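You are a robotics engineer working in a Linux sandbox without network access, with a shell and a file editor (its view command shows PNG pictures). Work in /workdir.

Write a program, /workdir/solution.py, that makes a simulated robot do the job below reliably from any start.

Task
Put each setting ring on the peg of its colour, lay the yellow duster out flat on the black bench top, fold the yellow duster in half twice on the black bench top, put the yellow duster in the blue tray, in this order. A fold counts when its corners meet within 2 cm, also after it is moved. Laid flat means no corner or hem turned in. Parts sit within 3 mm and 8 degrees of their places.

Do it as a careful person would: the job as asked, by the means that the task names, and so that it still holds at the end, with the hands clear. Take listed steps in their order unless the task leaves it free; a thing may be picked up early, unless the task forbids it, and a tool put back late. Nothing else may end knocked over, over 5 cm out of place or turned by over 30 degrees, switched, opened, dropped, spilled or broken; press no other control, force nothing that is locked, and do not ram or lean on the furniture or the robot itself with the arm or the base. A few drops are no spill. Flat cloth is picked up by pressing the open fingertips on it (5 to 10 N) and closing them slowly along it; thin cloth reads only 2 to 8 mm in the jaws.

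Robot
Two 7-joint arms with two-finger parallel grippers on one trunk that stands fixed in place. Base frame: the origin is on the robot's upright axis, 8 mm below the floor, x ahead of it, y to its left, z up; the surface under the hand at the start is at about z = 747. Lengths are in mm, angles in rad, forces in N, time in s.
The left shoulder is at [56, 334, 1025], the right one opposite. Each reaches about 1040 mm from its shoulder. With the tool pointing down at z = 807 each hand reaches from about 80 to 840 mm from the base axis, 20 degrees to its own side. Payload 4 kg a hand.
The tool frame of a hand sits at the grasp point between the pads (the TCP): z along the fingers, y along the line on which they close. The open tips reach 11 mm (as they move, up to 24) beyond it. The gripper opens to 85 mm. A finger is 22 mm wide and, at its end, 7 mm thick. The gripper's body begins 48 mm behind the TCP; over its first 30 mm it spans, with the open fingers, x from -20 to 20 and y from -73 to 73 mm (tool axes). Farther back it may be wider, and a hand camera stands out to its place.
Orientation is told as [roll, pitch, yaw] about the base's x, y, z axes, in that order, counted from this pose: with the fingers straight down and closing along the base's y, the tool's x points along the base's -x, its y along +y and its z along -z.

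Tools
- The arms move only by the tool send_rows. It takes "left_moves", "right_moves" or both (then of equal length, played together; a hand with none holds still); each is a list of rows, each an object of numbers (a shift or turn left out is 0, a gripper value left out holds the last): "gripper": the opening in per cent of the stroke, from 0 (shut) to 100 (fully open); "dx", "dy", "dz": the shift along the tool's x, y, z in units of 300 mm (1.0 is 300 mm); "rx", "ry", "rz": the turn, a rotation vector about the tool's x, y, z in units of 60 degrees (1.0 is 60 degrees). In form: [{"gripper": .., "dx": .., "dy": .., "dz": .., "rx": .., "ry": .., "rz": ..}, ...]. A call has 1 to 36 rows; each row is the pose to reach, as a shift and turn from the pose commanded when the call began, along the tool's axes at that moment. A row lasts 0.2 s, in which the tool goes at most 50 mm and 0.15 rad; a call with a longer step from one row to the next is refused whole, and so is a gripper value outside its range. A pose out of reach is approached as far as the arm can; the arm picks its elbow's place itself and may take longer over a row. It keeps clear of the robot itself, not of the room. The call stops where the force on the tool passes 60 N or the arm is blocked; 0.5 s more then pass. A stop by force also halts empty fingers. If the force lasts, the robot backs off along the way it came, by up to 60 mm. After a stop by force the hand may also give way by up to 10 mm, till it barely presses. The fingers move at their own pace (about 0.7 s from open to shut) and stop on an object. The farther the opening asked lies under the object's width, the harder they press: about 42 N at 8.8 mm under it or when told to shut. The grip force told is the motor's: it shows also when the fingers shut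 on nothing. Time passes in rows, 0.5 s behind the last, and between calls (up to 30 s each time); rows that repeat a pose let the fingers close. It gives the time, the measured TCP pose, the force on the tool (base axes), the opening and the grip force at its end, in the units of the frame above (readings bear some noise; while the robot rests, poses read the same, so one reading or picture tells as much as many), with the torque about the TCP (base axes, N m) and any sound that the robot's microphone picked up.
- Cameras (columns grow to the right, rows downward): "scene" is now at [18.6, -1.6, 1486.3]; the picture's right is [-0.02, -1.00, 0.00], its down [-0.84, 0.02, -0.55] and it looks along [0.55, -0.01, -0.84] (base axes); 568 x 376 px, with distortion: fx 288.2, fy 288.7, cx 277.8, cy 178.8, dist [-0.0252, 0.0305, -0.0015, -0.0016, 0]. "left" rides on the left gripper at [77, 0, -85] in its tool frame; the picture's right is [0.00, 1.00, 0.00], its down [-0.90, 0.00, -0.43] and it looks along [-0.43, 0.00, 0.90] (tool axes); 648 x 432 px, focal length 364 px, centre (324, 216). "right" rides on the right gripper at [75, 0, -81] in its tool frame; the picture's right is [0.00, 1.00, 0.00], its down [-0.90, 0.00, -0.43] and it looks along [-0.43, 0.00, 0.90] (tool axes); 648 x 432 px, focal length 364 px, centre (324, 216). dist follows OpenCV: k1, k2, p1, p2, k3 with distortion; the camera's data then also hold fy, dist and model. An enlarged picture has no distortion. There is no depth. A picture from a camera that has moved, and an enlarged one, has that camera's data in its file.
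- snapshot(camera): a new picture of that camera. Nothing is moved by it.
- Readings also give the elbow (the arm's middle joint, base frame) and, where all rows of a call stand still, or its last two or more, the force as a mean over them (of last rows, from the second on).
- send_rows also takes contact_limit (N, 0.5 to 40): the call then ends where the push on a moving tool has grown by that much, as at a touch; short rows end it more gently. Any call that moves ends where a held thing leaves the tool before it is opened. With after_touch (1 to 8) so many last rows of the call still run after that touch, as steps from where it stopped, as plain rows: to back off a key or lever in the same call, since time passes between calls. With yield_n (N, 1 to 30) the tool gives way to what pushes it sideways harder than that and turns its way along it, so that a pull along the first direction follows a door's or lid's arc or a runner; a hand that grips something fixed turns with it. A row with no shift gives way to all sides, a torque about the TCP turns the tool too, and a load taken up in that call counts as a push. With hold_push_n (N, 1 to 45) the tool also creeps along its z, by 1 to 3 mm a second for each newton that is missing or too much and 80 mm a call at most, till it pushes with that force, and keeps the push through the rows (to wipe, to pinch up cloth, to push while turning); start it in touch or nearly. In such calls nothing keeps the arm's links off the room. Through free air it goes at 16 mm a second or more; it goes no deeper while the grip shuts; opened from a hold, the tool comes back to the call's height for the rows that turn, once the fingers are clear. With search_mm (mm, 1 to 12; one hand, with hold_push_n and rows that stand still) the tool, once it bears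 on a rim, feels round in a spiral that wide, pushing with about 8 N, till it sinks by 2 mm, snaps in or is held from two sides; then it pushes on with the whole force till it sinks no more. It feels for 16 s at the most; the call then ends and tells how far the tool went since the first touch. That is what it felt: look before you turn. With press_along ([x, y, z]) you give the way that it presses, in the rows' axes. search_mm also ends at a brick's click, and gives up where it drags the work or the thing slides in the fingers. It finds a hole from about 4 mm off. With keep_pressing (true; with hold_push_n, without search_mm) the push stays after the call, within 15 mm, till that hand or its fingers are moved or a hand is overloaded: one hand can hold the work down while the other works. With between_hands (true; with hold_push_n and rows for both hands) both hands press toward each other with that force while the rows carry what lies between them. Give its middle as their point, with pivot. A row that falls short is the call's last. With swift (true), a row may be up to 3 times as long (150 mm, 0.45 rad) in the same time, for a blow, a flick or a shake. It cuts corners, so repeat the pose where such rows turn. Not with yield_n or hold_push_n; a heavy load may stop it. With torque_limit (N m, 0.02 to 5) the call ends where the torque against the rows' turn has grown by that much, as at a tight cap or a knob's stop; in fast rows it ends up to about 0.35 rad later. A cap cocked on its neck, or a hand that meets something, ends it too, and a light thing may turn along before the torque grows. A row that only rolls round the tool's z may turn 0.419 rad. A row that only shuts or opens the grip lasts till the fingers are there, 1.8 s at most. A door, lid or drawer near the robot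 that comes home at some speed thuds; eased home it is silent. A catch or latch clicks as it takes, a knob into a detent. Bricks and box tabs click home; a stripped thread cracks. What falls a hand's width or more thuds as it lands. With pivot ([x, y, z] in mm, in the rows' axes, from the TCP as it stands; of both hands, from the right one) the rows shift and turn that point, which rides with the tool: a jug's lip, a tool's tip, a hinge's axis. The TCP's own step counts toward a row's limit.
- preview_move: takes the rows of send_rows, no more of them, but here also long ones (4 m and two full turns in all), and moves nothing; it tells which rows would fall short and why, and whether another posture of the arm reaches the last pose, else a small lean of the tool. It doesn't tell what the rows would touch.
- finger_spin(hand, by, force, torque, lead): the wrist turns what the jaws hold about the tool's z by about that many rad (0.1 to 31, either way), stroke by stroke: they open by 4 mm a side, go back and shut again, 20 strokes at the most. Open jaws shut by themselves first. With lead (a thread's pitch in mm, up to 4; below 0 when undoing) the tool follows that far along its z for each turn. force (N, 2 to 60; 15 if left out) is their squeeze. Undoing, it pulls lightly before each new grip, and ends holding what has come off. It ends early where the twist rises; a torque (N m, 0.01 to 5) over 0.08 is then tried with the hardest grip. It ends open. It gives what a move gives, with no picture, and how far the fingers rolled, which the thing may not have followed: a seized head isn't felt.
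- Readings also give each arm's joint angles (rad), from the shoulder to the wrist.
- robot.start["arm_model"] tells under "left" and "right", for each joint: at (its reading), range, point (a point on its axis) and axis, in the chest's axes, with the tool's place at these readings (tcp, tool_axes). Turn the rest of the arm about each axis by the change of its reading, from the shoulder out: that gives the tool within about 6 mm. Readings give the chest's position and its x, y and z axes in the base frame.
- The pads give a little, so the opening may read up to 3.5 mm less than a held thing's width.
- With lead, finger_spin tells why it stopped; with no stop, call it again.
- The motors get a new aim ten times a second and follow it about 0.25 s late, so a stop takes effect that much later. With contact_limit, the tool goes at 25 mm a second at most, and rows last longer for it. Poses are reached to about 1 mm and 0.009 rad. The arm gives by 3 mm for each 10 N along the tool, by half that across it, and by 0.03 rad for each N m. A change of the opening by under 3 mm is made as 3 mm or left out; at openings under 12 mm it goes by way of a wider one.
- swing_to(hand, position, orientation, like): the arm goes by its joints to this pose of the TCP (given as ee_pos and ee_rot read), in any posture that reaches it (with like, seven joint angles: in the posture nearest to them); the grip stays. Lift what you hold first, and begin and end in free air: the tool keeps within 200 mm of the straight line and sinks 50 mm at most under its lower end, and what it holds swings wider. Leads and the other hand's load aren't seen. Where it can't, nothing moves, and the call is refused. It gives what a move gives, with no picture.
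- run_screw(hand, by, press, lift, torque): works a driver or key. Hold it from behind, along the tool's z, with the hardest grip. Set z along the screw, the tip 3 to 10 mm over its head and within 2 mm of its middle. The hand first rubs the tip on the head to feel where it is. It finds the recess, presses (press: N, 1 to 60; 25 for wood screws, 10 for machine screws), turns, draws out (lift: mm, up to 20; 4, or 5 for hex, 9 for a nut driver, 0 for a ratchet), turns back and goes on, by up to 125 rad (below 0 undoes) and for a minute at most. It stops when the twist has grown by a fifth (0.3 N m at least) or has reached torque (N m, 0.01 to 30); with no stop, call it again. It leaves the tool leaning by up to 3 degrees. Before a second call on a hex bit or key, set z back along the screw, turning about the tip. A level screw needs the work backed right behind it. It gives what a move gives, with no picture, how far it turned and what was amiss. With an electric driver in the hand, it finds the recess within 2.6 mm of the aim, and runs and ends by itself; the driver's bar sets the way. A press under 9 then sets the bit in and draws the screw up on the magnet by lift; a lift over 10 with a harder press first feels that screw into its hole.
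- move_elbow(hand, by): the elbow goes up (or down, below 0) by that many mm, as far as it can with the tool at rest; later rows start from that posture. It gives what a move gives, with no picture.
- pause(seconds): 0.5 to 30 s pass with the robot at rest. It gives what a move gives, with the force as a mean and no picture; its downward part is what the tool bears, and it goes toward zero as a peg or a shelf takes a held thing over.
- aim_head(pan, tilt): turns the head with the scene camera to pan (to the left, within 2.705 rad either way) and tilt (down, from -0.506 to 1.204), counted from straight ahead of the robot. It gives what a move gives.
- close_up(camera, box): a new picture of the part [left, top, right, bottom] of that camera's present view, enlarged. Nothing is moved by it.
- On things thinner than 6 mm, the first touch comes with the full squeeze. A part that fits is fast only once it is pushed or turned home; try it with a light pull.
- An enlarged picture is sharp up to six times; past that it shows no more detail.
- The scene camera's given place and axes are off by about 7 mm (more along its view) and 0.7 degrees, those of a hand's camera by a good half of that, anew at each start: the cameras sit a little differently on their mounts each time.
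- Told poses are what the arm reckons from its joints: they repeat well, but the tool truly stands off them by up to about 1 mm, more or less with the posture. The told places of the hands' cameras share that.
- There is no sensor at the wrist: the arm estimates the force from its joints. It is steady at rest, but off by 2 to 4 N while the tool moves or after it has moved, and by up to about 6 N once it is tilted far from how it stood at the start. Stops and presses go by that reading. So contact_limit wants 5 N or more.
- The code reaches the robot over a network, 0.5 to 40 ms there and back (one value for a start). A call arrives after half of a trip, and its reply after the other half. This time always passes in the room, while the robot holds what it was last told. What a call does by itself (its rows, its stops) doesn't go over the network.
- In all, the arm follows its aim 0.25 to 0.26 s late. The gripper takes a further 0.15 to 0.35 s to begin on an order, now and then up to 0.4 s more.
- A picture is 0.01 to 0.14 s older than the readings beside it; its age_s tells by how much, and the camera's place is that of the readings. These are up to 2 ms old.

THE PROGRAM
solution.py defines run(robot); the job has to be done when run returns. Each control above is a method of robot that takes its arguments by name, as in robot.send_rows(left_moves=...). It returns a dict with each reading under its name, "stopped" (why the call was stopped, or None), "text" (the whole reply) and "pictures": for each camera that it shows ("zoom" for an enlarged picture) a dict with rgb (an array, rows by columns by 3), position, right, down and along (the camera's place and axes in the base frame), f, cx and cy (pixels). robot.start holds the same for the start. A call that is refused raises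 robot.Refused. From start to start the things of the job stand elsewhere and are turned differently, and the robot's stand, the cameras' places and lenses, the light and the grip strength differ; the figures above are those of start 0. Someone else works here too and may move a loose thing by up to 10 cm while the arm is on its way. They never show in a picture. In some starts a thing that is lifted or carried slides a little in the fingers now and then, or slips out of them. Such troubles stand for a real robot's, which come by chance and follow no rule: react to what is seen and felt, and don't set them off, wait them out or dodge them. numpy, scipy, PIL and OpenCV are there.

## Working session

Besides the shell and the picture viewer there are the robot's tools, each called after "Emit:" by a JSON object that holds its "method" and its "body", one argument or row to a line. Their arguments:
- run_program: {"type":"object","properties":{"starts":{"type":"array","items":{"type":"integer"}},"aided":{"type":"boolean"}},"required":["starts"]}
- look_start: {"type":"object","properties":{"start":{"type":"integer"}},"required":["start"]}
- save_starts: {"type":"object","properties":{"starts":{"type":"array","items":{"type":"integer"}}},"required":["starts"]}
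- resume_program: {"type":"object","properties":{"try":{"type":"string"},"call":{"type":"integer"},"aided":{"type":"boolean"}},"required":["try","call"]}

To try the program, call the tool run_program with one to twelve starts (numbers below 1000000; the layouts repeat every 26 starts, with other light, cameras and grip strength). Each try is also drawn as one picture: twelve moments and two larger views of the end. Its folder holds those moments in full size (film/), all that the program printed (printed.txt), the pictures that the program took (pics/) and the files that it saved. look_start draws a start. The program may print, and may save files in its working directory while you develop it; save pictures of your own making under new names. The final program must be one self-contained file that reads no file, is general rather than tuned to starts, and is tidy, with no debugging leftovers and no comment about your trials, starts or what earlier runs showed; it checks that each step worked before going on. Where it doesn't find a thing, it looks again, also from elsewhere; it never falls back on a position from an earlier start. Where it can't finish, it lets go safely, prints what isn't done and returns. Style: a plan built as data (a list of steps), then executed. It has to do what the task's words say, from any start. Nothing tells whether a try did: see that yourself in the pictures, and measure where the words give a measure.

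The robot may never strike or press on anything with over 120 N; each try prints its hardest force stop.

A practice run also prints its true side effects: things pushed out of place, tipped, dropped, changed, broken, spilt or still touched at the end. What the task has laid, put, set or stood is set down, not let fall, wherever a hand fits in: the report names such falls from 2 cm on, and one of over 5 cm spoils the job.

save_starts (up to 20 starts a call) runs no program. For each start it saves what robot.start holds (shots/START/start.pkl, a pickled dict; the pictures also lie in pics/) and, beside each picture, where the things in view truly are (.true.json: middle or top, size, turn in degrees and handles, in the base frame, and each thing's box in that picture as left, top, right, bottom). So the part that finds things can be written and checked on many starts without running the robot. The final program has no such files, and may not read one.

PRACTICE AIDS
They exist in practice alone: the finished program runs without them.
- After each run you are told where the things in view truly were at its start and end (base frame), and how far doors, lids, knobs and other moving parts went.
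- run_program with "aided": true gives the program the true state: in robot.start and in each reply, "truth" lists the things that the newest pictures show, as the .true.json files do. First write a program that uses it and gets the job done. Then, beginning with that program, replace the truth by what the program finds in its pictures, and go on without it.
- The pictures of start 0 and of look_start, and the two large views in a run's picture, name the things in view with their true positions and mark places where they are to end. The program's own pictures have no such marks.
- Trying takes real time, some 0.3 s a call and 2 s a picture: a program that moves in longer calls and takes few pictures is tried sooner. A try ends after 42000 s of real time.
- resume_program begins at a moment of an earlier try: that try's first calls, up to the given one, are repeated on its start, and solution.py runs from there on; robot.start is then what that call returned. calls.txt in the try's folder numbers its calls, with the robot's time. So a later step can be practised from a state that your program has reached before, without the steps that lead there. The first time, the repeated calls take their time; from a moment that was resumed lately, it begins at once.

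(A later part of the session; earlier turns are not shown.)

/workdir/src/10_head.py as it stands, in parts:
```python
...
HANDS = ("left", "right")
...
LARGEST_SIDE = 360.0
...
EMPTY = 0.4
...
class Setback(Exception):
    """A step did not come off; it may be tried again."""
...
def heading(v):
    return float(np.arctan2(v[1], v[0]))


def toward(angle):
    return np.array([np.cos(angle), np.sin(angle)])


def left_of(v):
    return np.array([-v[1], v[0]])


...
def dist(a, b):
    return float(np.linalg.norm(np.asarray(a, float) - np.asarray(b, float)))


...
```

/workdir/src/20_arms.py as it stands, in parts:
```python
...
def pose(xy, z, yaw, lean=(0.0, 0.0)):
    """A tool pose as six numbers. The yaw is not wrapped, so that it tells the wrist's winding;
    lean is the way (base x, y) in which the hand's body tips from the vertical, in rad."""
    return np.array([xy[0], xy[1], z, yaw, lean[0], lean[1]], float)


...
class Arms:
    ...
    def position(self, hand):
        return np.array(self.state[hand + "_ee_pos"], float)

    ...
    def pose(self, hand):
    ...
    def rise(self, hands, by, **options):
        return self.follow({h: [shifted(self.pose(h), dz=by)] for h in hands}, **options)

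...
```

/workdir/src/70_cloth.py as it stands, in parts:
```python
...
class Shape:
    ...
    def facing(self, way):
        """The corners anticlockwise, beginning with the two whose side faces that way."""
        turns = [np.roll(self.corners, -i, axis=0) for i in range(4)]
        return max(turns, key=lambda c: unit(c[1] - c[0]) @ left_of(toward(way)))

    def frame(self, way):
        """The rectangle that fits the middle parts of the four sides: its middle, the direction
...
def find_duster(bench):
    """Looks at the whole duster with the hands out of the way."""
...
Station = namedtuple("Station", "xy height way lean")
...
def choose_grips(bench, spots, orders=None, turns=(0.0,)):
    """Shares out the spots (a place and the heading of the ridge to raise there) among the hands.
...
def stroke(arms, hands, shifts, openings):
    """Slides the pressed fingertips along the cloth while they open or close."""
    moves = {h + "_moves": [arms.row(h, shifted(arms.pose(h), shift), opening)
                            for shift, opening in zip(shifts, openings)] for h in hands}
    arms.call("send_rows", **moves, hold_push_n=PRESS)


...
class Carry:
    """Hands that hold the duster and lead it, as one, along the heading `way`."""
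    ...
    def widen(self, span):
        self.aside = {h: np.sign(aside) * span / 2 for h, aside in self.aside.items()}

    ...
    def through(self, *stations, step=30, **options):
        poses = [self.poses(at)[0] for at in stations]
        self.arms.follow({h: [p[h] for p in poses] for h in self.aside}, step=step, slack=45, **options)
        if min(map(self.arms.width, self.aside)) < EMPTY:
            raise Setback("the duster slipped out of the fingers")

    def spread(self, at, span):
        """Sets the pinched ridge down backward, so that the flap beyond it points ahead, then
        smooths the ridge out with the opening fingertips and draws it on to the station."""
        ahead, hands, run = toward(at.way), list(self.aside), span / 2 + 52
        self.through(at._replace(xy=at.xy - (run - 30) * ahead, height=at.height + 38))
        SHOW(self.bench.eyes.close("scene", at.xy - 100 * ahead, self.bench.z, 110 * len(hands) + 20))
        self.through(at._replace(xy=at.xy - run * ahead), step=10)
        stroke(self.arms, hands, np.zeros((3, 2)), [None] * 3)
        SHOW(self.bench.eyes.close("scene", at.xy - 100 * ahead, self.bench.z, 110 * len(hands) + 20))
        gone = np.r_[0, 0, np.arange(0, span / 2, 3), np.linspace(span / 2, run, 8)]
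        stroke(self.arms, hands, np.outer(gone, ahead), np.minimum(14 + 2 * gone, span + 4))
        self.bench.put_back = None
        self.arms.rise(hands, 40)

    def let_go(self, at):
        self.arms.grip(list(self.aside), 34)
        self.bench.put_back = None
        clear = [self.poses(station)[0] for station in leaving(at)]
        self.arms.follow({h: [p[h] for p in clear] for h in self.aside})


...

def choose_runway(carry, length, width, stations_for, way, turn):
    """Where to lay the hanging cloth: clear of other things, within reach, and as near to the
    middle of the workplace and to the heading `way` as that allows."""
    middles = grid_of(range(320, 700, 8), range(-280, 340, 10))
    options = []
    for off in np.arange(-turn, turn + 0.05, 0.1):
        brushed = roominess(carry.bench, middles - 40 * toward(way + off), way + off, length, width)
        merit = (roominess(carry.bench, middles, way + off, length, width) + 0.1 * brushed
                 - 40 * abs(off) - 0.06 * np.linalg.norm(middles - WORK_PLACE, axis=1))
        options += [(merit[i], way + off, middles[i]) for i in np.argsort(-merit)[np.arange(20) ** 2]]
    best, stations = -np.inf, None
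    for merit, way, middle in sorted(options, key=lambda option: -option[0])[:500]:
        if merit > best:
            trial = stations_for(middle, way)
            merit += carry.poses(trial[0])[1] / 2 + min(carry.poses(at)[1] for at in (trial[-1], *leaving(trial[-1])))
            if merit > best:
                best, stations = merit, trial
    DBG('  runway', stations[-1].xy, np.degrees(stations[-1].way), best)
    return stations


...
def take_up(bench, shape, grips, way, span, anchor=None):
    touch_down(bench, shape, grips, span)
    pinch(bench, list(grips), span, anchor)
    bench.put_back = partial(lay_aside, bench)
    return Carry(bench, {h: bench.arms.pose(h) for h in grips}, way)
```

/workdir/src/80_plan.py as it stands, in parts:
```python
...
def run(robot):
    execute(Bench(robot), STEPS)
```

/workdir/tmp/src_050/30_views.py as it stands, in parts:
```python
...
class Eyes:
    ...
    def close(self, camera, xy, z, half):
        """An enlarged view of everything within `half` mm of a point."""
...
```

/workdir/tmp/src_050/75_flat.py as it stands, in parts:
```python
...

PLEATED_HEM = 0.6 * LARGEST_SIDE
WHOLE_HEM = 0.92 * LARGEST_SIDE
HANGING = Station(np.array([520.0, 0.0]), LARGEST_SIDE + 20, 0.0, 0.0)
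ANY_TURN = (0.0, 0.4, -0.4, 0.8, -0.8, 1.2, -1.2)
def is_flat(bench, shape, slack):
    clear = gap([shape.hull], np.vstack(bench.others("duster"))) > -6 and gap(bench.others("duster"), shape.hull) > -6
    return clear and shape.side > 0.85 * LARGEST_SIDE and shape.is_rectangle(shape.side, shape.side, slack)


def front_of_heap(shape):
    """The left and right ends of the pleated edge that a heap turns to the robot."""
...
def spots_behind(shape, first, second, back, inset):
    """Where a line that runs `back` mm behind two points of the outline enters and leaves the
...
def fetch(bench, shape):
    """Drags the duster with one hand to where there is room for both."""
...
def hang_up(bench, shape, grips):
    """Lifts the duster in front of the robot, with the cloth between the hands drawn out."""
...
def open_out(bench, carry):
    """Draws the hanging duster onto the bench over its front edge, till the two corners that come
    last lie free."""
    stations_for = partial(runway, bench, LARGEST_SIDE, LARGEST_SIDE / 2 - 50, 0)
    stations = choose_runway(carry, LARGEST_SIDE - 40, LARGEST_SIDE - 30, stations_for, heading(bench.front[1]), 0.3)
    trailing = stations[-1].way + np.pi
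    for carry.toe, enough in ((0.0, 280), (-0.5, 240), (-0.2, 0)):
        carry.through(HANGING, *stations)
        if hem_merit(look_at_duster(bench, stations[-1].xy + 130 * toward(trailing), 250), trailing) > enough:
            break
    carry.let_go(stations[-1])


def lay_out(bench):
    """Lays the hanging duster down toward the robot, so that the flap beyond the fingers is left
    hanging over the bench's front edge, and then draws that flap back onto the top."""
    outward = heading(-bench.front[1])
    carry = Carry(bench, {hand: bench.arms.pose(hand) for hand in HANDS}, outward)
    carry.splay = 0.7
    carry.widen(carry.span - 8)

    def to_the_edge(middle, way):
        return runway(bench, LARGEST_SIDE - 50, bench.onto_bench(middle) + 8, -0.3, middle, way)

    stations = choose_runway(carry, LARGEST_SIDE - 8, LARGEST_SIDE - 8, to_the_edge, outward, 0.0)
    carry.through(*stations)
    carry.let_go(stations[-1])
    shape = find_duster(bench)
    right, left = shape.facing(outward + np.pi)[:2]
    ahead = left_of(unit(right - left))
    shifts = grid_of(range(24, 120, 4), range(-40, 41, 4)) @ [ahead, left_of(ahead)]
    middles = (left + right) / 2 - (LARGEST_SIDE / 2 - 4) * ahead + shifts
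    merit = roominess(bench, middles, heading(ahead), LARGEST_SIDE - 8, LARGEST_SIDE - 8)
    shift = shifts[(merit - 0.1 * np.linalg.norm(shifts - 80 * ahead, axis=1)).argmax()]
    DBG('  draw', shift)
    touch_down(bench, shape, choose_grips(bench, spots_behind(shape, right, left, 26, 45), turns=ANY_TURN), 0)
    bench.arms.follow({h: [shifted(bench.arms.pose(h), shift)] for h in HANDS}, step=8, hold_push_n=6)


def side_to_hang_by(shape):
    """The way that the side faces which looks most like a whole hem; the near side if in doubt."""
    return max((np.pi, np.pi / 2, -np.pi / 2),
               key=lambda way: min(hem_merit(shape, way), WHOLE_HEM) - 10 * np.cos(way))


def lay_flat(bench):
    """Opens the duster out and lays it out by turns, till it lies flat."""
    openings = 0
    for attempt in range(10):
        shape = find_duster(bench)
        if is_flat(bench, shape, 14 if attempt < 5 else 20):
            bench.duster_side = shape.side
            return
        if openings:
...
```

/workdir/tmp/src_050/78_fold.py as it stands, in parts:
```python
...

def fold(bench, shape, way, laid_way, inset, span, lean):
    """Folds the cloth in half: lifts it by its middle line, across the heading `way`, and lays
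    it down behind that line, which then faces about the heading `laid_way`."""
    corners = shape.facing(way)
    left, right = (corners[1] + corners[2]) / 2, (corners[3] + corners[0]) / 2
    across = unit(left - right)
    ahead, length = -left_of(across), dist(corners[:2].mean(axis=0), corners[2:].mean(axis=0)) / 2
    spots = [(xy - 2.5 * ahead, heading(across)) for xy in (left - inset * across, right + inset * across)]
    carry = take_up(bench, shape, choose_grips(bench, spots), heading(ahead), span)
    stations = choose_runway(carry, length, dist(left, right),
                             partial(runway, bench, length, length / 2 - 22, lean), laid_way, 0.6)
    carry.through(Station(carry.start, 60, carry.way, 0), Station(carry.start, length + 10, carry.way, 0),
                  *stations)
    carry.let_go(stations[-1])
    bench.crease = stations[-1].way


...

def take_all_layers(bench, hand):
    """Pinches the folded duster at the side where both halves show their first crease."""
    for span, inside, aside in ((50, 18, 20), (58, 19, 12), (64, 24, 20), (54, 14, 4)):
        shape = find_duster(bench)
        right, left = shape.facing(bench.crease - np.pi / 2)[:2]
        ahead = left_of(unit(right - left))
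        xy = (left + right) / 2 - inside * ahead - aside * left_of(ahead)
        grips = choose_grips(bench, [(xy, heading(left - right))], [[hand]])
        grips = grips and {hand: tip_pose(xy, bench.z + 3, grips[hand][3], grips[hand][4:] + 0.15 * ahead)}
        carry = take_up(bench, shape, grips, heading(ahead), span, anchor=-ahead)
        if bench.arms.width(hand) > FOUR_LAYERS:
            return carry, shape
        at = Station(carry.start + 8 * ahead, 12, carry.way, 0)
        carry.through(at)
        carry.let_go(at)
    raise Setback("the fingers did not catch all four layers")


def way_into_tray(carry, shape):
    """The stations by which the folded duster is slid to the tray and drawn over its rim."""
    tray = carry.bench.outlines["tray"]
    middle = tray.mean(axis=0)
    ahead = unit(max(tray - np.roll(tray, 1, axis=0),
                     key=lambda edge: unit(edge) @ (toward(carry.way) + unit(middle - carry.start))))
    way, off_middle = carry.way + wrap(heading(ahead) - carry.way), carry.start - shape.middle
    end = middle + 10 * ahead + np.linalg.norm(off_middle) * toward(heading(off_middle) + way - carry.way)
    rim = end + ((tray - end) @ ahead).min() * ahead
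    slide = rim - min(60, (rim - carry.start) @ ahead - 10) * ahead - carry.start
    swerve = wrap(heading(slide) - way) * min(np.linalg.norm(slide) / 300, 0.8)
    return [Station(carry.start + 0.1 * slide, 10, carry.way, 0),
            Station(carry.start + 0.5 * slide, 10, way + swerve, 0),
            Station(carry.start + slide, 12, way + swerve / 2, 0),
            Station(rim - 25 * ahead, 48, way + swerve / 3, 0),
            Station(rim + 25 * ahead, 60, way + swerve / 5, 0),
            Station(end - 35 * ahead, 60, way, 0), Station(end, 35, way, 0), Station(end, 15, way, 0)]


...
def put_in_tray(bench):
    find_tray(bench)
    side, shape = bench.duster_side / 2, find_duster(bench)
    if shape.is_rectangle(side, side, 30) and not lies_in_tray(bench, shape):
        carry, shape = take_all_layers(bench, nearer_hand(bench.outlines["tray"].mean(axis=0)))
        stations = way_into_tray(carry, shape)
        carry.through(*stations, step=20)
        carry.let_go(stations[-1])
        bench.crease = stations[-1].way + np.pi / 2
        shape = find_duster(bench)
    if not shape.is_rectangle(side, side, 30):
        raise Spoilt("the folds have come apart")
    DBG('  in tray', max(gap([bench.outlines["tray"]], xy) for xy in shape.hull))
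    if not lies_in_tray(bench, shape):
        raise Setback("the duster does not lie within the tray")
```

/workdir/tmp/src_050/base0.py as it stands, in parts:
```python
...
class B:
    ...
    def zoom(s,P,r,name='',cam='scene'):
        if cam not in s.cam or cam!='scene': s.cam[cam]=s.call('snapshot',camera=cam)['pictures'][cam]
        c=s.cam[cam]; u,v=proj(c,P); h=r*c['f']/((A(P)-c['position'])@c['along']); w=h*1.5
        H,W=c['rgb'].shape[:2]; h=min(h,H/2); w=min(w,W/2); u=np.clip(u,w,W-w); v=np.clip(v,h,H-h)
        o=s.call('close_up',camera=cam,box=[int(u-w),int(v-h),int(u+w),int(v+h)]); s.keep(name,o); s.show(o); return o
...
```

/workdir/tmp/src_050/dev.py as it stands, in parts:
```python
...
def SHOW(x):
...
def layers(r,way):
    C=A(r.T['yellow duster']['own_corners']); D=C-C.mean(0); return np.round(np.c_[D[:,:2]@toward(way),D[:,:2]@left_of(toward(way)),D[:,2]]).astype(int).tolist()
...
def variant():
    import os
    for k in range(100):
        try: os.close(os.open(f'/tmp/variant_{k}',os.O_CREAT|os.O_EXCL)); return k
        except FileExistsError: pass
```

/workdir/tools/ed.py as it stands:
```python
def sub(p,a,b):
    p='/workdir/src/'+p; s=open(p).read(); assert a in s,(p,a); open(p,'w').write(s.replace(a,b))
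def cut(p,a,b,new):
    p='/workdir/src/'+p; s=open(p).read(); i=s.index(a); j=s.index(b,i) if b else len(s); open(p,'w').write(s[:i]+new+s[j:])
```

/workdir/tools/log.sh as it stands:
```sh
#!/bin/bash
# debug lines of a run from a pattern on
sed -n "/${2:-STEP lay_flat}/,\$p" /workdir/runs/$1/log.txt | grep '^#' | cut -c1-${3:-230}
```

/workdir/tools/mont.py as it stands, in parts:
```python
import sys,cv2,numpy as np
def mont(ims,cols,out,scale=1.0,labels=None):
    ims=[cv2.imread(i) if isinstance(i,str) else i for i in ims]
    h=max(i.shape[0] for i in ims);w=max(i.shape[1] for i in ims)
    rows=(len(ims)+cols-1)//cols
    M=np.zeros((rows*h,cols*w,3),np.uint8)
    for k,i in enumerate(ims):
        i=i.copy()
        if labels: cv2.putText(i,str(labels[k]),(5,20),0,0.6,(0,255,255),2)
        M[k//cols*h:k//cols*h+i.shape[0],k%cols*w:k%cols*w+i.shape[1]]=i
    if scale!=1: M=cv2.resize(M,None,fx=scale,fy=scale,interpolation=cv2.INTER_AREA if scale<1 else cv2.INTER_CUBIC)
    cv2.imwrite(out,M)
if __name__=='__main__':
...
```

```bash
cd /workdir && for r in 042_start31 043_start31 045_start26 046_start26 047_start26 048_start26 049_start26 051_start33 052_start33; do echo "=== $r"; sed -n '/r=Dev(robot,False); b=bench/,$p' runs/$r/solution.py | cut -c1-260; head -c 900 runs/$r/printed.txt; done
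```

```text
=== 042_start31
    r=Dev(robot,False); b=bench=load_state(r,STATE); arms=b.arms
    side,shape=b.duster_side/2,find_duster(b); print('before',layers(r,b.crease))
    right,left=shape.facing(b.crease)[:2]; ahead=left_of(unit(right-left)); mid=(left+right)/2
    LIP,W,LEAN=24,32,0.15
    grips=choose_grips(b,[(mid-(LIP-W/2)*ahead,heading(left-right))],['right'])
    p=grips['right']; grips['right']=tip_pose(tip_of(p)[:2],b.z+3,p[3],LEAN*ahead)
    side_cam(b,'left',mid,heading(left-right),260)
    touch_down(b,shape,grips,W); zoom(b,'left',mid,60)
    pinch(b,['right'],W,-ahead); zoom(b,'left',mid,60); b.eyes.whole('scene'); print('pinched',arms.width('right'),layers(r,b.crease))
    carry=Carry(b,{'right':arms.pose('right')},heading(ahead)); st=way_into_tray(carry,side)
    carry.through(Station(carry.start,35,carry.way,0)); zoom(b,'left',mid,60); b.go({'left':REST['left']})
    carry.through(*st); zoom(b,'scene',b.outlines['tray'].mean(0),150); print('held',layers(r,st[-1].way))
    carry.let_go(st[-1]); find_duster(b); print('after',layers(r,st[-1].way),spread(r))
before [[-1, 12, -4], [-2, 6, -2], [-2, -13, 6], [5, -5, 0]]
Traceback (most recent call last):
  File "solution.py", line 1831, in run
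    touch_down(b,shape,grips,W); zoom(b,'left',mid,60)
    ~~~~~~~~~~^^^^^^^^^^^^^^^^^
  File "solution.py", line 1279, in touch_down
    bench.go({h: shifted(p, dz=45) for h, p in grips.items()}, opening=span)
    ~~~~~~~~^^^^^^^^^^^^^^^^^^^^^^^^^^^^^^^^^^^^^^^^^^^^^^^^^^^^^^^^^^^^^^^^
  File "solution.py", line 666, in go
    self.arms.follow({h: [raised(self.arms.pose(h)), raised(p), p]
    ~~~~~~~~~~~~~~~~^^^^^^^^^^^^^^^^^^^^^^^^^^^^^^^^^^^^^^^^^^^^^^
before [[-1, 12, -4], [-2, 6, -2], [-2, -13, 6], [5, -5, 0]]
189.59827597704756
pinched 4.3 [[-1, 12, -4], [-3, 6, -2], [-1, -13, 6], [5, -5, 0]]
held [[1, 12, -4], [-1, 7, -2], [-4, -12, 4], [4, -7, 0]]
after [[1, 12, -4], [-1, 7, -2], [-4, -12, 4], [4, -7, 0]] [6, 20, 10, 19, 26, 14]
=== 045_start26
    r=Dev(robot,False); b=bench=load_state(r,STATE); arms=b.arms
    side,shape=b.duster_side/2,find_duster(b); print('before',layers(r,b.crease))
    right,left,*hem=shape.facing(b.crease); ahead=left_of(unit(right-left)); mid=shape.plan.view.lifted((left+right)/2,shape.plan.z,b.z+12)
    grips=choose_grips(b,[(mid-8*ahead,heading(left-right))],[['right']])
    p=grips['right']; grips['right']=tip_pose(tip_of(p)[:2],b.z+3,p[3],0.15*ahead)
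    side_cam(b,'left',mid,heading(left-right),420)
    touch_down(b,shape,grips,34); zoom(b,'left',mid+[0,25],95)
    pinch(b,['right'],34,-ahead); zoom(b,'left',mid+[0,25],95); b.eyes.whole('scene'); print('pinched',arms.width('right'),layers(r,b.crease))
    carry=Carry(b,{'right':arms.pose('right')},heading(ahead)); st=way_into_tray(carry,150)
    carry.through(st[0]); zoom(b,'left',mid+[0,25],95); b.go({'left':REST['left']})
    for part in (st[1:3],st[3:5],st[5:8],st[8:9],st[9:]):
        carry.through(*part); zoom(b,'scene',part[-1].xy-70*toward(part[-1].way),150); print(part[-1].xy.round(),round(np.degrees(part[-1].way)),layers(r,part[-1].way))
before [[4, 4, -2], [-4, -5, -2], [-6, -4, 3], [5, 4, 1]]
pinched 4.1 [[3, 4, -2], [-4, -4, -2], [-5, -3, 3], [6, 4, 1]]
[552.  10.] -42 [[-1, 3, -2], [-5, -8, -2], [-7, -8, 4], [13, 13, -1]]
[579. -40.] -65 [[-1, 3, -2], [-5, -9, -2], [-6, -8, 4], [12, 13, -1]]
[ 588. -121.] -99 [[-1, 3, -2], [-4, -9, -2], [-6, -8, 4], [11, 15, -1]]
[ 563. -278.] -99 [[-5, 2, -2], [-7, -8, 8], [8, -7, 10], [4, 13, -18]]
[ 553. -337.] -99 [[-3, 2, -2], [-8, -7, -2], [-10, -8, 5], [22, 13, -2]]
=== 046_start26
    r=Dev(robot,False); b=bench=load_state(r,STATE); arms=b.arms
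    V=variant(); low,high=[(10,45),(10,80),(16,110)][V]; print('variant',V,low,high)
    side,shape=b.duster_side/2,find_duster(b); print('before',layers(r,b.crease))
    right,left,*hem=shape.facing(b.crease); ahead=left_of(unit(right-left)); mid=shape.plan.view.lifted((left+right)/2,shape.plan.z,b.z+12)
    grips=choose_grips(b,[(mid-8*ahead,heading(left-right))],[['right']])
    p=grips['right']; grips['right']=tip_pose(tip_of(p)[:2],b.z+3,p[3],0.15*ahead)
    carry=take_up(b,shape,grips,heading(ahead),34,-ahead); print(arms.width('right'))
    tray=b.outlines['tray']; mid=tray.mean(0); way=min((heading(e) for e in tray-np.roll(tray,1,0)),key=lambda w:abs(w+1.57))
    L=134; P0=carry.start-L*ahead; P1=mid-(125+60+L)*toward(way); w1=heading(P1-P0)
    def go(name,*st):
        carry.through(*st,step=20); zoom(b,'scene',st[-1].xy-70*toward(st[-1].way),150); print(name,layers(r,st[-1].way))
    go('drag',*[Station(P0+s*(P1-P0)+L*toward(w),low,w,0) for s,w in ((0.1,(w1+carry.way)/2),(0.3,w1),(1,w1))])
    go('turn',*[Station(P1+L*toward(w),low,w,0) for w in np.linspace(w1,way,9)[1:]])
    at=lambda s,h: Station(mid+s*toward(way),h,way,0)
    go('rise',at(-150,45),at(-100,min(high,60)))
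    go('over',at(-20,high))
    go('end',at(25,high),at(80,35),at(80,15))
variant 0 10 45
before [[4, 4, -2], [-4, -5, -2], [-6, -4, 3], [5, 4, 1]]
8.7
drag [[3, 5, -2], [-4, -5, -2], [-6, -4, 3], [7, 4, 1]]
turn [[2, 4, -2], [-4, -6, -2], [-5, -4, 3], [7, 5, 1]]
rise [[0, 4, -2], [-6, -6, -2], [-7, -5, 4], [13, 6, 0]]
over [[-1, 3, -3], [-7, -6, -3], [-9, -4, 1], [17, 6, 4]]
end [[-2, 3, -2], [-7, -5, -2], [-8, -6, 6], [17, 8, 0]]
=== 047_start26
    r=Dev(robot,False); b=bench=load_state(r,STATE); arms=b.arms
    V=variant(); low,high=[(10,45),(10,80),(16,110)][V]; print('variant',V,low,high)
    side,shape=b.duster_side/2,find_duster(b); print('before',layers(r,b.crease))
    right,left,*hem=shape.facing(b.crease); ahead=left_of(unit(right-left)); mid=shape.plan.view.lifted((left+right)/2,shape.plan.z,b.z+12)
    grips=choose_grips(b,[(mid-8*ahead,heading(left-right))],[['right']])
    p=grips['right']; grips['right']=tip_pose(tip_of(p)[:2],b.z+3,p[3],0.15*ahead)
    carry=take_up(b,shape,grips,heading(ahead),34,-ahead); print(arms.width('right'))
    tray=b.outlines['tray']; mid=tray.mean(0); way=min((heading(e) for e in tray-np.roll(tray,1,0)),key=lambda w:abs(w+1.57))
    L=134; P0=carry.start-L*ahead; P1=mid-(125+60+L)*toward(way); w1=heading(P1-P0)
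    def go(name,*st):
        carry.through(*st,step=20); zoom(b,'scene',st[-1].xy-70*toward(st[-1].way),150); print(name,layers(r,st[-1].way))
    go('drag',*[Station(P0+s*(P1-P0)+L*toward(w),low,w,0) for s,w in ((0.1,(w1+carry.way)/2),(0.3,w1),(1,w1))])
    go('turn',*[Station(P1+L*toward(w),low,w,0) for w in np.linspace(w1,way,9)[1:]])
    at=lambda s,h: Station(mid+s*toward(way),h,way,0)
    go('rise',at(-150,45),at(-100,min(high,60)))
    go('over',at(-20,high))
    go('end',at(25,high),at(80,35),at(80,15))
variant 1 10 80
before [[4, 4, -2], [-4, -5, -2], [-6, -4, 3], [5, 4, 1]]
7.2
drag [[0, 5, -2], [-5, -6, -2], [-6, -4, 4], [10, 5, 1]]
turn [[1, 5, -2], [-5, -6, -2], [-6, -5, 4], [10, 6, 1]]
rise [[0, 5, -2], [-5, -6, -2], [-7, -5, 4], [12, 6, 0]]
over [[1, 4, -3], [-7, -6, -3], [-8, -4, -1], [14, 6, 7]]
end [[0, 4, -3], [-7, -5, -3], [-8, -5, 6], [15, 6, 1]]
=== 048_start26
    r=Dev(robot,False); b=bench=load_state(r,STATE); arms=b.arms
    V=variant(); W,back,off,high=[(38,12,0,60),(50,18,20,60)][V%2]; low=10; print('variant',V,W,back,off,high)
    side,shape=b.duster_side/2,find_duster(b); w0=b.crease-np.pi/2; print('before',layers(r,w0))
    right,left,*hem=shape.facing(w0); ahead=left_of(unit(right-left)); mid=(left+right)/2-off*left_of(ahead)
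    grips=choose_grips(b,[(mid-back*ahead,heading(left-right))],[['right']])
    p=grips['right']; grips['right']=tip_pose(tip_of(p)[:2],b.z+3,p[3],0.15*ahead)
    carry=take_up(b,shape,grips,heading(ahead),W,-ahead); zoom(b,'scene',shape.middle,150); print('pinched',arms.width('right'),layers(r,w0))
    tray=b.outlines['tray']; mid=tray.mean(0); way=min((heading(e) for e in tray-np.roll(tray,1,0)),key=lambda w:abs(w+1.57))
    L=134; P0=carry.start-L*ahead; P1=mid-(125+60+L)*toward(way); w1=heading(P1-P0)
    def go(name,*st):
        carry.through(*st,step=20); zoom(b,'scene',st[-1].xy-70*toward(st[-1].way),150); print(name,layers(r,st[-1].way))
    go('drag',*[Station(P0+L*toward(w),low,w,0) for w in np.linspace(carry.way,w1,6)[1:]],*[Station(P1+L*toward(w),low,w,0) for w in np.linspace(w1,way,7)])
    at=lambda s,h: Station(mid+s*toward(way),h,way,0)
    go('rise',at(-150,45),at(-100,min(high,60)))
    go('over',at(-20,high))
    go('end',at(25,high),at(70,35),at(70,15))
    carry.let_go(at(70,15)); find_duster(b); print('after',layers(r,way),spread(r))
variant 0 38 12 0 60
before [[-4, 4, -2], [5, -4, -2], [4, -6, 3], [-4, 5, 1]]
pinched 2.9 [[-5, 4, -2], [5, -4, -2], [3, -6, 3], [-3, 5, 1]]
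drag [[-4, 5, -2], [3, -4, -2], [2, -5, 3], [-1, 5, 2]]
rise [[-12, 7, -3], [1, -4, -2], [6, -8, 3], [4, 4, 2]]
over [[-19, 11, -5], [3, -2, -4], [8, -9, 5], [8, 0, 3]]
end [[-21, 11, -2], [2, -1, -2], [11, -10, 2], [8, 0, 2]]
after [[-21, 11, -2], [2, -1, -2], [11, -9, 2], [8, 0, 2]] [26, 12, 9, 31, 37, 7]
=== 049_start26
    r=Dev(robot,False); b=bench=load_state(r,STATE); arms=b.arms
    V=variant(); W,back,off,high=[(38,12,0,60),(50,18,20,60)][V%2]; low=10; print('variant',V,W,back,off,high)
    side,shape=b.duster_side/2,find_duster(b); w0=b.crease-np.pi/2; print('before',layers(r,w0))
    right,left,*hem=shape.facing(w0); ahead=left_of(unit(right-left)); mid=(left+right)/2-off*left_of(ahead)
    grips=choose_grips(b,[(mid-back*ahead,heading(left-right))],[['right']])
    p=grips['right']; grips['right']=tip_pose(tip_of(p)[:2],b.z+3,p[3],0.15*ahead)
    carry=take_up(b,shape,grips,heading(ahead),W,-ahead); zoom(b,'scene',shape.middle,150); print('pinched',arms.width('right'),layers(r,w0))
    tray=b.outlines['tray']; mid=tray.mean(0); way=min((heading(e) for e in tray-np.roll(tray,1,0)),key=lambda w:abs(w+1.57))
    L=134; P0=carry.start-L*ahead; P1=mid-(125+60+L)*toward(way); w1=heading(P1-P0)
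    def go(name,*st):
        carry.through(*st,step=20); zoom(b,'scene',st[-1].xy-70*toward(st[-1].way),150); print(name,layers(r,st[-1].way))
    go('drag',*[Station(P0+L*toward(w),low,w,0) for w in np.linspace(carry.way,w1,6)[1:]],*[Station(P1+L*toward(w),low,w,0) for w in np.linspace(w1,way,7)])
    at=lambda s,h: Station(mid+s*toward(way),h,way,0)
    go('rise',at(-150,45),at(-100,min(high,60)))
    go('over',at(-20,high))
    go('end',at(25,high),at(70,35),at(70,15))
    carry.let_go(at(70,15)); find_duster(b); print('after',layers(r,way),spread(r))
variant 1 50 18 20 60
before [[-4, 4, -2], [5, -4, -2], [4, -6, 3], [-4, 5, 1]]
pinched 7.5 [[-4, 4, -2], [5, -4, -2], [3, -6, 3], [-3, 6, 1]]
drag [[-4, 3, -2], [4, -3, -2], [4, -5, 3], [-4, 5, 1]]
rise [[-5, 3, -2], [5, -3, -2], [4, -5, 3], [-4, 5, 1]]
over [[-3, 2, 2], [2, -2, -6], [3, -6, -2], [-2, 5, 6]]
end [[-4, 3, -2], [5, -3, -2], [3, -5, 3], [-4, 5, 2]]
after [[-4, 3, -2], [5, -3, -2], [3, -5, 3], [-4, 5, 2]] [9, 5, 12, 4, 11, 12]
=== 051_start33
    r=Dev(robot,False); b=bench=load_state(r,STATE); arms=b.arms
    def pics():
        for h in HANDS: zoom(b,h,tip_of(arms.pose(h))[:2]+[0,15 if h=='left' else -15],45,12)
    for off,span,rate,press,stops in [(0,63,9,7.5,()),(-75,63,3.3,7.5,(44,24)),(75,50,3.3,7.5,(24,)),(-125,40,3.3,7.5,()),(125,50,3.3,4,())]:
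        shape=find_duster(b); corners=shape.facing(b.crease+np.pi/2); C0=r.C.copy()
        left,right=(corners[1]+corners[2])/2,(corners[3]+corners[0])/2; across=unit(left-right); ahead=-left_of(across); inset=b.duster_side/4-59
        grips=choose_grips(b,[(xy+(off-2.5)*ahead,heading(across)) for xy in (left-inset*across,right+inset*across)])
        globals()['PRESS']=press; touch_down(b,shape,grips,span); w=span
        for s in stops:
            arms.grip(HANDS,*np.arange(w,s-0.1,-rate),hold_push_n=press); w=s; pics(); print('  ',s,[arms.state[h+'_contact_force'][2] for h in HANDS])
        t=arms.state['t']; arms.grip(HANDS,*np.arange(w,12,-rate),0,0,0,hold_push_n=press); t=arms.state['t']-t; pics(); b.eyes.whole('scene')
        print(off,span,rate,press,'t',round(t,1),'w',[arms.width(h) for h in HANDS],'moved',(r.C-C0)@ahead)
        arms.grip(HANDS,*np.arange(14,span+6,4),hold_push_n=press); arms.rise(HANDS,30)
0 63 9 7.5 t 4.6 w [3.7, 8.7] moved [-28.9 -25.9  32.2  33.2]
   44 [7.8, 7.3]
   24 [6.9, 8.9]
-75 63 3.3 7.5 t 7.5 w [3.7, 3.9] moved [-24.  -25.   35.1  41. ]
   24 [8.0, 7.2]
75 50 3.3 7.5 t 7.7 w [6.0, 5.5] moved [-17.1 -17.1   0.   -1.9]
-125 40 3.3 7.5 t 9.5 w [2.3, 6.0] moved [ 0.   0.  16.9 19.9]
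125 50 3.3 4 t 6.0 w [8.7, 8.7] moved [-16. -15.  -1.  -1.]
=== 052_start33
    r=Dev(robot,False); b=bench=load_state(r,STATE); arms=b.arms
    V=variant(); span,rate=[(63,9),(63,3.3),(52,9)][V%3]; print('variant',V,span,rate)
    def pics():
        for h in HANDS: zoom(b,h,tip_of(arms.pose(h))[:2]+[0,15 if h=='left' else -15],45,tip_of(arms.pose(h))[2]-b.z+8)
    W=lambda: [arms.width(h) for h in HANDS]+[arms.state[h+'_finger_force'] for h in HANDS]
    shape=find_duster(b); corners=shape.facing(b.crease+np.pi/2)
    left,right=(corners[1]+corners[2])/2,(corners[3]+corners[0])/2; across=unit(left-right); ahead=-left_of(across); inset=b.duster_side/4-59; length=b.duster_side/2
    grips=choose_grips(b,[(xy-2.5*ahead,heading(across)) for xy in (left-inset*across,right+inset*across)])
    touch_down(b,shape,grips,span); arms.grip(HANDS,*np.arange(span,12,-rate),0,0,0,hold_push_n=PRESS); print(W())
    arms.rise(HANDS,3); arms.grip(HANDS,0,0); print(W()); pics()
    carry=Carry(b,{h:arms.pose(h) for h in grips},heading(ahead))
    st=choose_runway(carry,length,dist(left,right),partial(runway,b,length,length/2-22,0.5),heading(b.front[1]),0.6)
    def go(name,*s):
        carry.through(*s); zoom(b,'scene',s[-1].xy,150,s[-1].height/2); print(name,W()[:2],layers(r,s[-1].way))
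    go('up',Station(carry.start,60,carry.way,0),Station(carry.start,length+10,carry.way,0)); pics()
    go('out',*st[:2]); go('laid',*st[2:]); carry.let_go(st[-1]); find_duster(b); print(layers(r,st[-1].way),spread(r))
variant 0 63 9
[3.7, 9.2, 40.1, 39.3]
[3.7, 9.2, 41.0, 38.4]
up [3.7, 8.5] [[26, -8, 0], [1, -13, -2], [-13, 9, -4], [-13, 11, 6]]
out [3.7, 8.5] [[18, -1, -5], [7, -9, -5], [-15, 4, -2], [-10, 6, 11]]
laid [3.7, 8.5] [[1, -5, -2], [1, -12, 0], [-5, 8, 2], [3, 10, 0]]
[[2, -5, -2], [1, -12, 0], [-5, 8, 2], [3, 10, 0]] [7, 20, 8, 15, 15, 22]
```

```bash
cd /workdir && export PYTHONPATH=$PYTHONPATH:tools && tools/log.sh 050_start27 "STEP put the duster" 200 | head -24; cat tools/pick.py | head -20; ls runs/050_start27 | grep '^v' | tr '\n' ' '
```

```text
#314 STEP put the duster in the tray
#321 TRUE 0.26 [5, 24, 22, 8, 24, 8] [[325, 136, 739], [330, 138, 739], [324, 139, 763], [330, 131, 743]]
#321   rect [175.1 180.3 186.  172. ] misfit 10.23 blunt 10.66 wavy 8.68 area 1.1
#323 TRUE 0.26 [5, 24, 22, 8, 24, 8] [[325, 136, 739], [330, 138, 739], [324, 139, 763], [330, 131, 743]]
#323   grips ('right', [393.5, -20.7], [179. ,  -0.1,  -8.6]) inf
#326   strayed 0.0
#328   pinch [7.5]
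#335 TRUE 0.27 [5, 115, 8, 109, 110, 114] [[564, -253, 742], [568, -249, 742], [536, -360, 751], [540, -360, 743]]
#335   rect [129.1 185.8 191.7 289.7] misfit 113.94 blunt 88.69 wavy 31.05 area 1.2
#335 SETBACK the folds have come apart
#335 STEP lay the duster out flat
#337 TRUE 0.27 [5, 115, 8, 109, 110, 114] [[564, -253, 742], [568, -249, 742], [536, -360, 751], [540, -360, 743]]
#337   grips ('right', [ 559. , -393.2], [218.2,  -0. ,  -0. ]) inf
#340   strayed 0.0
#342   pinch [8.1]
#348 TRUE 0.27 [16, 231, 9, 226, 222, 235] [[315, -28, 741], [299, -30, 739], [461, -196, 739], [465, -197, 747]]
#348   grips ('left', [343.4, -23.7], [91.2, -0. ,  0. ]) ('right', [ 348.8, -274.7], [91.2, -0. ,  0. ]) 103.1
#352   strayed 0.0
#354   pinch [6.4, 2.9]
#357   span 307.65
#358   runway [ 497.9 -145.7] -2.52 -52.62
#360 TRUE 0.53 [286, 308, 97, 259, 163, 355] [[228, -92, 749], [480, 43, 759], [325, -223, 742], [385, -299, 752]]
#360   hem 177.48 272.37 24.45 44.95 12.6
#363 TRUE 0.52 [267, 282, 85, 241, 157, 309] [[230, -99, 746], [466, 25, 762], [329, -221, 742], [394, -276, 745]]
# pick.py cols scale RUNPREFIX start:n start:n ...   (v or w pictures)
import sys,os,cv2
from mont import mont
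ims=[]
for a in sys.argv[4:]:
    s,n=a.split(':'); f=[f for f in (f'/workdir/runs/{sys.argv[3]}_start{s}/{k}{int(n):03d}.png' for k in 'vw') if os.path.exists(f)][0]
    ims.append(cv2.resize(cv2.imread(f)[:,60:-60],None,fx=float(sys.argv[2]),fy=float(sys.argv[2]),interpolation=cv2.INTER_AREA))
mont(ims,int(sys.argv[1]),'/workdir/tmp/a.png',1,sys.argv[4:])
v030.png v108.png v119.png v124.png v139.png v147.png v164.png v172.png v189.png v197.png v213.png v221.png v236.png v244.png v255.png v261.png v277.png v285.png v287.png v301.png v303.png v314.png v321.png v323.png v335.png v337.png v348.png v360.png v363.png v366.png v372.png v383.png v389.png v405.png v413.png v415.png v429.png v431.png v442.png v444.png v456.png v459.png v462.png v468.png v479.png v482.png v485.png v491.png v506.png v514.png v529.png v537.png v544.png v550.png v556.png 
```

```bash
cd /workdir && export PYTHONPATH=$PYTHONPATH:tools && python3 tools/pick.py 4 0.8 050 27:323 27:335 27:301 27:314 && grep -E '^>> 3(2[4-9]|3[0-2]) ' runs/050_start27/log.txt | cut -c1-200
```

```text
>> 324 send_ 13 2s t624.2 | r [394.5, -23.1, 811.0] y179 F[2.6, 0.3, -0.7] w49.7 e-208 j-0.6
>> 325 send_ 10 1s t626.7 | r [393.7, -24.9, 767.2] y179 F[1.1, -0.1, 2.3] w49.7 e-191 j-0.6
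>> 326 close_up {'camera': 'scene', 'box': [166, 170, 357, 297]}
>> 327 send_ 3 2s t627.9 | r [393.6, -24.4, 763.8] y179 F[0.5, 0.05, 1.4] w49.7 e-189 j-0.6
>> 328 send_ 17 19s t631.8 | r [395.4, -1.3, 765.2] y179 F[0.42, -1.43, 8.72] w7.5 e-175 j-0.7
>> 329 send_ 36 42s t639.5 | r [563.2, -494.9, 819.8] y148 F[2.2, 0.6, 0.3] w2.0 e-417 j-0.2
>> 330 send_ 4 10s t640.8 | r [543.7, -524.7, 777.5] y148 F[2.8, 0.3, 2.4] w2.0 e-441 j-0.1
>> 331 send_ 1 6s t642.1 | r [543.4, -524.8, 777.6] y148 F[1.52, 0.65, 0.16] w34.1 e-440 j-0.1
>> 332 send_ 4 4s t643.4 | r [544.3, -524.3, 877.7] y148 F[1.6, 1.3, -2.2] w34.1 e-422 j-0.1
```

View /workdir/tmp/a.png

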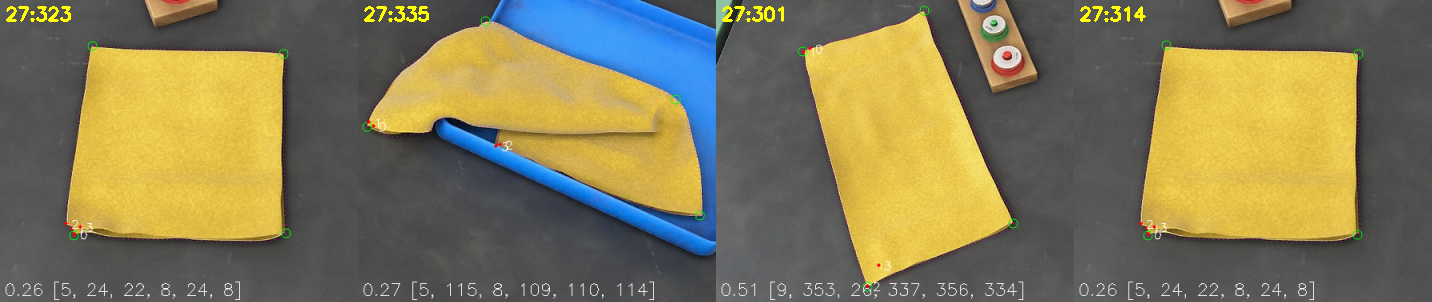

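```bash
cd /workdir && export PYTHONPATH=$PYTHONPATH:tools && cat > tmp/e1.py <<'EOF'
from ed import *
cut('70_cloth.py','    def spread(self','    def let_go','''    def spread(self, span, draw=0.0):
        """Presses the pinched ridge down, smooths it out ahead with the opening fingertips and
        draws the cloth on by `draw`."""
        hands = list(self.aside)
        stroke(self.arms, hands, np.zeros((3, 2)), [None] * 3)
        SHOW(self.bench.eyes.close("scene", np.mean([self.arms.position(h)[:2] for h in hands], axis=0) - 60 * toward(self.way), self.bench.z, 110 * len(hands) + 20))
        gone = np.r_[0, 0, np.arange(0, span / 2, 3), np.arange(0, draw + 1, 6) + span / 2]
        stroke(self.arms, hands, np.outer(gone, toward(self.way)), np.minimum(14 + 2 * gone, span + 4))
        self.bench.put_back = None
        self.arms.rise(hands, 40)

''')
sub('70_cloth.py','''        if min(map(self.arms.width, self.aside)) < EMPTY:
''','''        self.way = stations[-1].way
        if min(map(self.arms.width, self.aside)) < EMPTY:
''')
cut('75_flat.py','def lay_out',None,'''def lay_out(bench):
    """Lays the hanging duster down toward the robot. The hands come down backward, so that the
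    flap beyond the fingers points ahead, and then draw the slack out."""
    outward = heading(-bench.front[1])
    carry = Carry(bench, {hand: bench.arms.pose(hand) for hand in HANDS}, outward)
    carry.splay = 0.7
    carry.widen(carry.span - 8)
    stations_for = partial(runway, bench, LARGEST_SIDE - 50, LARGEST_SIDE / 2 - 44, 0, brush=0.25)
    *opening, _, end = choose_runway(carry, LARGEST_SIDE - 8, LARGEST_SIDE - 8, stations_for, outward, 0.3)
    carry.through(*opening, end._replace(xy=end.xy - 43 * toward(end.way), height=42))
    SHOW(bench.eyes.close("scene", end.xy - 100 * toward(end.way), bench.z, 240))
    carry.through(end._replace(xy=end.xy - 73 * toward(end.way), height=4), step=10)
    carry.spread(38, 54)


def lay_flat(bench):
    """Opens the duster out till it hangs by a whole hem, and then lays it out."""
    openings = 0
    for attempt in range(12):
        shape = find_duster(bench)
        if is_flat(bench, shape, 14 if attempt < 6 else 20):
            bench.duster_side = shape.side
            return
        if openings or shape.side > 0.7 * LARGEST_SIDE:
            spots = spots_behind(shape, *shape.facing(np.pi)[:2], 40, 11)
        else:
            spots = spots_behind(shape, *front_of_heap(shape), 33, 11)
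        grips = choose_grips(bench, spots, turns=ANY_TURN)
        if not grips:
            fetch(bench, shape)
            continue
        carry = hang_up(bench, shape, grips)
        if openings and carry.span > WHOLE_HEM - 15 * openings:
            lay_out(bench)
            openings = 0
        else:
            open_out(bench, carry)
            openings += 1
    raise Setback("the duster does not lie flat yet")
''')
sub('75_flat.py','''PLEATED_HEM = 0.6 * LARGEST_SIDE
WHOLE_HEM = 0.92 * LARGEST_SIDE
''','''WHOLE_HEM = LARGEST_SIDE - 52
''')
cut('78_fold.py','def fold(','    stations = choose_runway','''def fold(bench, shape, way, laid_way, inset, span, lean):
    """Folds the cloth in half: lifts it by its middle line, across the heading `way`, and lays
    it down behind that line, which then faces about the heading `laid_way`."""
    middle, ahead, whole, width = shape.frame(way)
    across, length = left_of(ahead), whole / 2
    spots = [(middle - [2, 0] + side * (width / 2 - inset) * across, heading(across)) for side in (1, -1)]
    carry = take_up(bench, shape, choose_grips(bench, spots), heading(ahead), span)
''')
sub('78_fold.py','choose_runway(carry, length, dist(left, right),','choose_runway(carry, length, width,')
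cut('78_fold.py','def take_all_layers','def way_into_tray','''def take_all_layers(bench, shape, hand):
    """Pinches the folded duster near the side where both halves show their first crease."""
    middle, ahead, length, _ = shape.frame(bench.crease - np.pi / 2)
    xy = middle + (length / 2 - PACKET_IN) * ahead - PACKET_ASIDE * left_of(ahead)
    grips = choose_grips(bench, [(xy, heading(left_of(ahead)))], [[hand]])
    return take_up(bench, shape, grips, heading(ahead), PACKET_SPAN, anchor=-ahead)


''')
sub('78_fold.py','def fold(','PACKET_SPAN, PACKET_IN, PACKET_ASIDE = 56, 46, 10\n\n\ndef fold(')
sub('78_fold.py','carry, shape = take_all_layers(bench, nearer','carry = take_all_layers(bench, shape, nearer')
sub('78_fold.py','''        carry.let_go(stations[-1])
        bench.crease = stations[-1].way + np.pi / 2''','''        carry.spread(PACKET_SPAN)
        bench.crease = stations[-1].way + np.pi / 2''')
sub('78_fold.py','Station(end, 15, way, 0)','Station(end, 11, way, 0)')
EOF
python3 tmp/e1.py && tools/res.sh 044_start26 053 <<'EOF'
V=variant(); globals().update(zip(('PACKET_SPAN','PACKET_IN','PACKET_ASIDE'),[(56,46,10),(70,52,10),(64,50,20)][V%3])); print('variant',V,PACKET_SPAN,PACKET_IN,PACKET_ASIDE)
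shape=find_duster(b); w0=b.crease-np.pi/2; print('before',layers(r,w0))
carry=take_all_layers(b,shape,'right'); zoom(b,'scene',shape.middle,150); print('pinched',arms.width('right'),layers(r,w0))
st=way_into_tray(carry,shape)
def go(name,*s):
    carry.through(*s,step=20); zoom(b,'scene',s[-1].xy-50*toward(s[-1].way),150); print(name,arms.width('right'),layers(r,s[-1].way))
go('drag',*st[:3]); go('over',*st[3:5]); go('end',*st[5:]); carry.spread(PACKET_SPAN); find_duster(b); print(layers(r,st[-1].way),spread(r))
EOF
```

```text
(no output)
```

Emit:
{"method": "resume_program", "body": {
  "try": "044_start26",
  "call": 171,
  "aided": true
}}

```text
start 26: the program ran to its end; ended at 333 s after 24 calls; force stops 0; side effects: none; picture: runs/054_start26/film.png
truly, at the start (base frame, mm): wooden peg stand middle [696.0, 267.0, 753.0], turned 75.0 degrees; white-banded setting ring middle [662.0, 455.0, 741.0], turned 118.0 degrees; blue-banded setting ring middle [471.0, 411.0, 741.0], turned -167.0 degrees; green-banded setting ring middle [348.0, 120.0, 741.0], turned -132.0 degrees; red-banded setting ring middle [406.0, 462.0, 741.0], turned -8.0 degrees; yellow duster middle [745.0, -38.0, 756.0], its own corners [[665.0, 9.0, 735.0], [665.0, -128.0, 735.0], [812.0, -10.0, 760.0], [707.0, 97.0, 735.0]], 23% lying open; black bench top top [636.0, -14.0, 734.0], turned -86.0 degrees; tray top [559.0, -272.0, 738.0], turned -99.0 degrees; brass thumb nut middle [545.0, 706.0, 742.0], turned -86.0 degrees; brass thumb nut middle [610.0, 711.0, 742.0], turned -86.0 degrees; orange rubber stop middle [480.0, 702.0, 742.0], turned -86.0 degrees; black clamp bar middle [571.0, 773.0, 739.0], turned -87.0 degrees; blue tray middle [559.0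, -272.0, 746.0], turned -99.0 degrees
truly, at the end (base frame, mm): wooden peg stand middle [695.0, 266.0, 753.0], turned 75.0 degrees; white-banded setting ring middle [673.0, 185.0, 759.0], turned 145.0 degrees; blue-banded setting ring middle [686.0, 232.0, 759.0], turned -141.0 degrees; green-banded setting ring middle [701.0, 285.0, 759.0], turned -60.0 degrees; red-banded setting ring middle [716.0, 344.0, 759.0], turned 1.0 degrees; yellow duster middle [556.0, -267.0, 747.0], its own corners [[489.0, -169.0, 739.0], [478.0, -185.0, 740.0], [476.0, -183.0, 744.0], [488.0, -181.0, 744.0]], 23% lying open; black bench top top [636.0, -14.0, 734.0], turned -86.0 degrees; tray top [559.0, -272.0, 738.0], turned -99.0 degrees; blue tray middle [559.0, -272.0, 746.0], turned -99.0 degrees; orange rubber stop middle [480.0, 702.0, 742.0], turned -86.0 degrees; brass thumb nut middle [347.0, 744.0, 742.0], turned -86.0 degrees
variant 0 56 46 10
before [[-4, 4, -2], [5, -4, -2], [4, -6, 3], [-4, 5, 1]]
pinched 8.1 [[-6, 4, -2], [5, -3, -2], [3, -5, 3], [-2, 5, 2]]
drag 7.2 [[-5, 3, -2], [4, -3, -2], [3, -5, 3], [-2, 5, 2]]
over 6.7 [[-7, 3, -2], [5, -3, -2], [4, -5, 1], [-2, 6, 2]]
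end 6.7 [[-11, 3, -3], [6, -3, -2], [5, -6, 3], [0, 6, 2]]
[[-11, 4, -3], [6, -4, -2], [5, -6, 2], [1, 5, 2]] [19, 4, 12, 13, 19, 11]
```

Emit:
{"method": "resume_program", "body": {
  "try": "044_start26",
  "call": 171,
  "aided": true
}}

```text
start 26: the program ran to its end; ended at 330 s after 24 calls; force stops 0; side effects: none; picture: runs/055_start26/film.png
truly, at the start (base frame, mm): wooden peg stand middle [696.0, 267.0, 753.0], turned 75.0 degrees; white-banded setting ring middle [662.0, 455.0, 741.0], turned 118.0 degrees; blue-banded setting ring middle [471.0, 411.0, 741.0], turned -167.0 degrees; green-banded setting ring middle [348.0, 120.0, 741.0], turned -132.0 degrees; red-banded setting ring middle [406.0, 462.0, 741.0], turned -8.0 degrees; yellow duster middle [745.0, -38.0, 756.0], its own corners [[665.0, 9.0, 735.0], [665.0, -128.0, 735.0], [812.0, -10.0, 760.0], [707.0, 97.0, 735.0]], 23% lying open; black bench top top [636.0, -14.0, 734.0], turned -86.0 degrees; tray top [559.0, -272.0, 738.0], turned -99.0 degrees; brass thumb nut middle [545.0, 706.0, 742.0], turned -86.0 degrees; brass thumb nut middle [610.0, 711.0, 742.0], turned -86.0 degrees; orange rubber stop middle [480.0, 702.0, 742.0], turned -86.0 degrees; black clamp bar middle [571.0, 773.0, 739.0], turned -87.0 degrees; blue tray middle [559.0, -272.0, 746.0], turned -99.0 degrees
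truly, at the end (base frame, mm): wooden peg stand middle [695.0, 266.0, 753.0], turned 75.0 degrees; white-banded setting ring middle [673.0, 185.0, 759.0], turned 145.0 degrees; blue-banded setting ring middle [686.0, 232.0, 759.0], turned -141.0 degrees; green-banded setting ring middle [701.0, 285.0, 759.0], turned -60.0 degrees; red-banded setting ring middle [716.0, 344.0, 759.0], turned 1.0 degrees; yellow duster middle [562.0, -255.0, 746.0], its own corners [[499.0, -155.0, 739.0], [490.0, -170.0, 740.0], [486.0, -169.0, 744.0], [498.0, -169.0, 744.0]], 24% lying open; black bench top top [636.0, -14.0, 734.0], turned -86.0 degrees; tray top [559.0, -272.0, 738.0], turned -99.0 degrees; blue tray middle [559.0, -272.0, 746.0], turned -99.0 degrees; orange rubber stop middle [480.0, 702.0, 742.0], turned -86.0 degrees; brass thumb nut middle [347.0, 744.0, 742.0], turned -86.0 degrees
variant 1 70 52 10
before [[-4, 4, -2], [5, -4, -2], [4, -6, 3], [-4, 5, 1]]
pinched 6.1 [[-5, 4, -2], [4, -4, -2], [3, -6, 3], [-3, 6, 2]]
drag 6.1 [[-8, 2, -3], [6, -4, -2], [4, -6, 3], [-2, 8, 1]]
over 6.1 [[-6, 3, -2], [5, -4, -1], [3, -6, 2], [-2, 8, 2]]
end 6.1 [[-11, 3, -3], [6, -3, -2], [5, -6, 3], [0, 6, 1]]
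[[-12, 4, -3], [5, -3, -2], [4, -7, 2], [2, 5, 2]] [17, 5, 12, 14, 19, 9]
```

```bash
cd /workdir && export PYTHONPATH=$PYTHONPATH:tools && cat > tools/all.py <<'EOF'
# all.py cols scale RUN[:from[:to]] ...  every v/w picture in order
import sys,glob,cv2
from mont import mont
ims=[];lb=[]
for a in sys.argv[3:]:
    run,*rg=a.split(':'); lo,hi=([int(x) for x in rg]+[0,9999][len(rg):])
    for f in sorted(glob.glob(f'/workdir/runs/{run}/[vw]*.png'),key=lambda f:f.split('/')[-1][1:]):
        n=int(f.split('/')[-1][1:4])
        if lo<=n<=hi: ims.append(cv2.resize(cv2.resize(cv2.imread(f),(568,376))[:,60:-60],None,fx=float(sys.argv[2]),fy=float(sys.argv[2]),interpolation=cv2.INTER_AREA)); lb.append(f"{run[:3]}/{run.split('start')[1]}:{n}")
mont(ims,int(sys.argv[1]),'/workdir/tmp/a.png',1,lb)
EOF
python3 tools/all.py 4 0.75 054_start26
```

```text
(no output)
```

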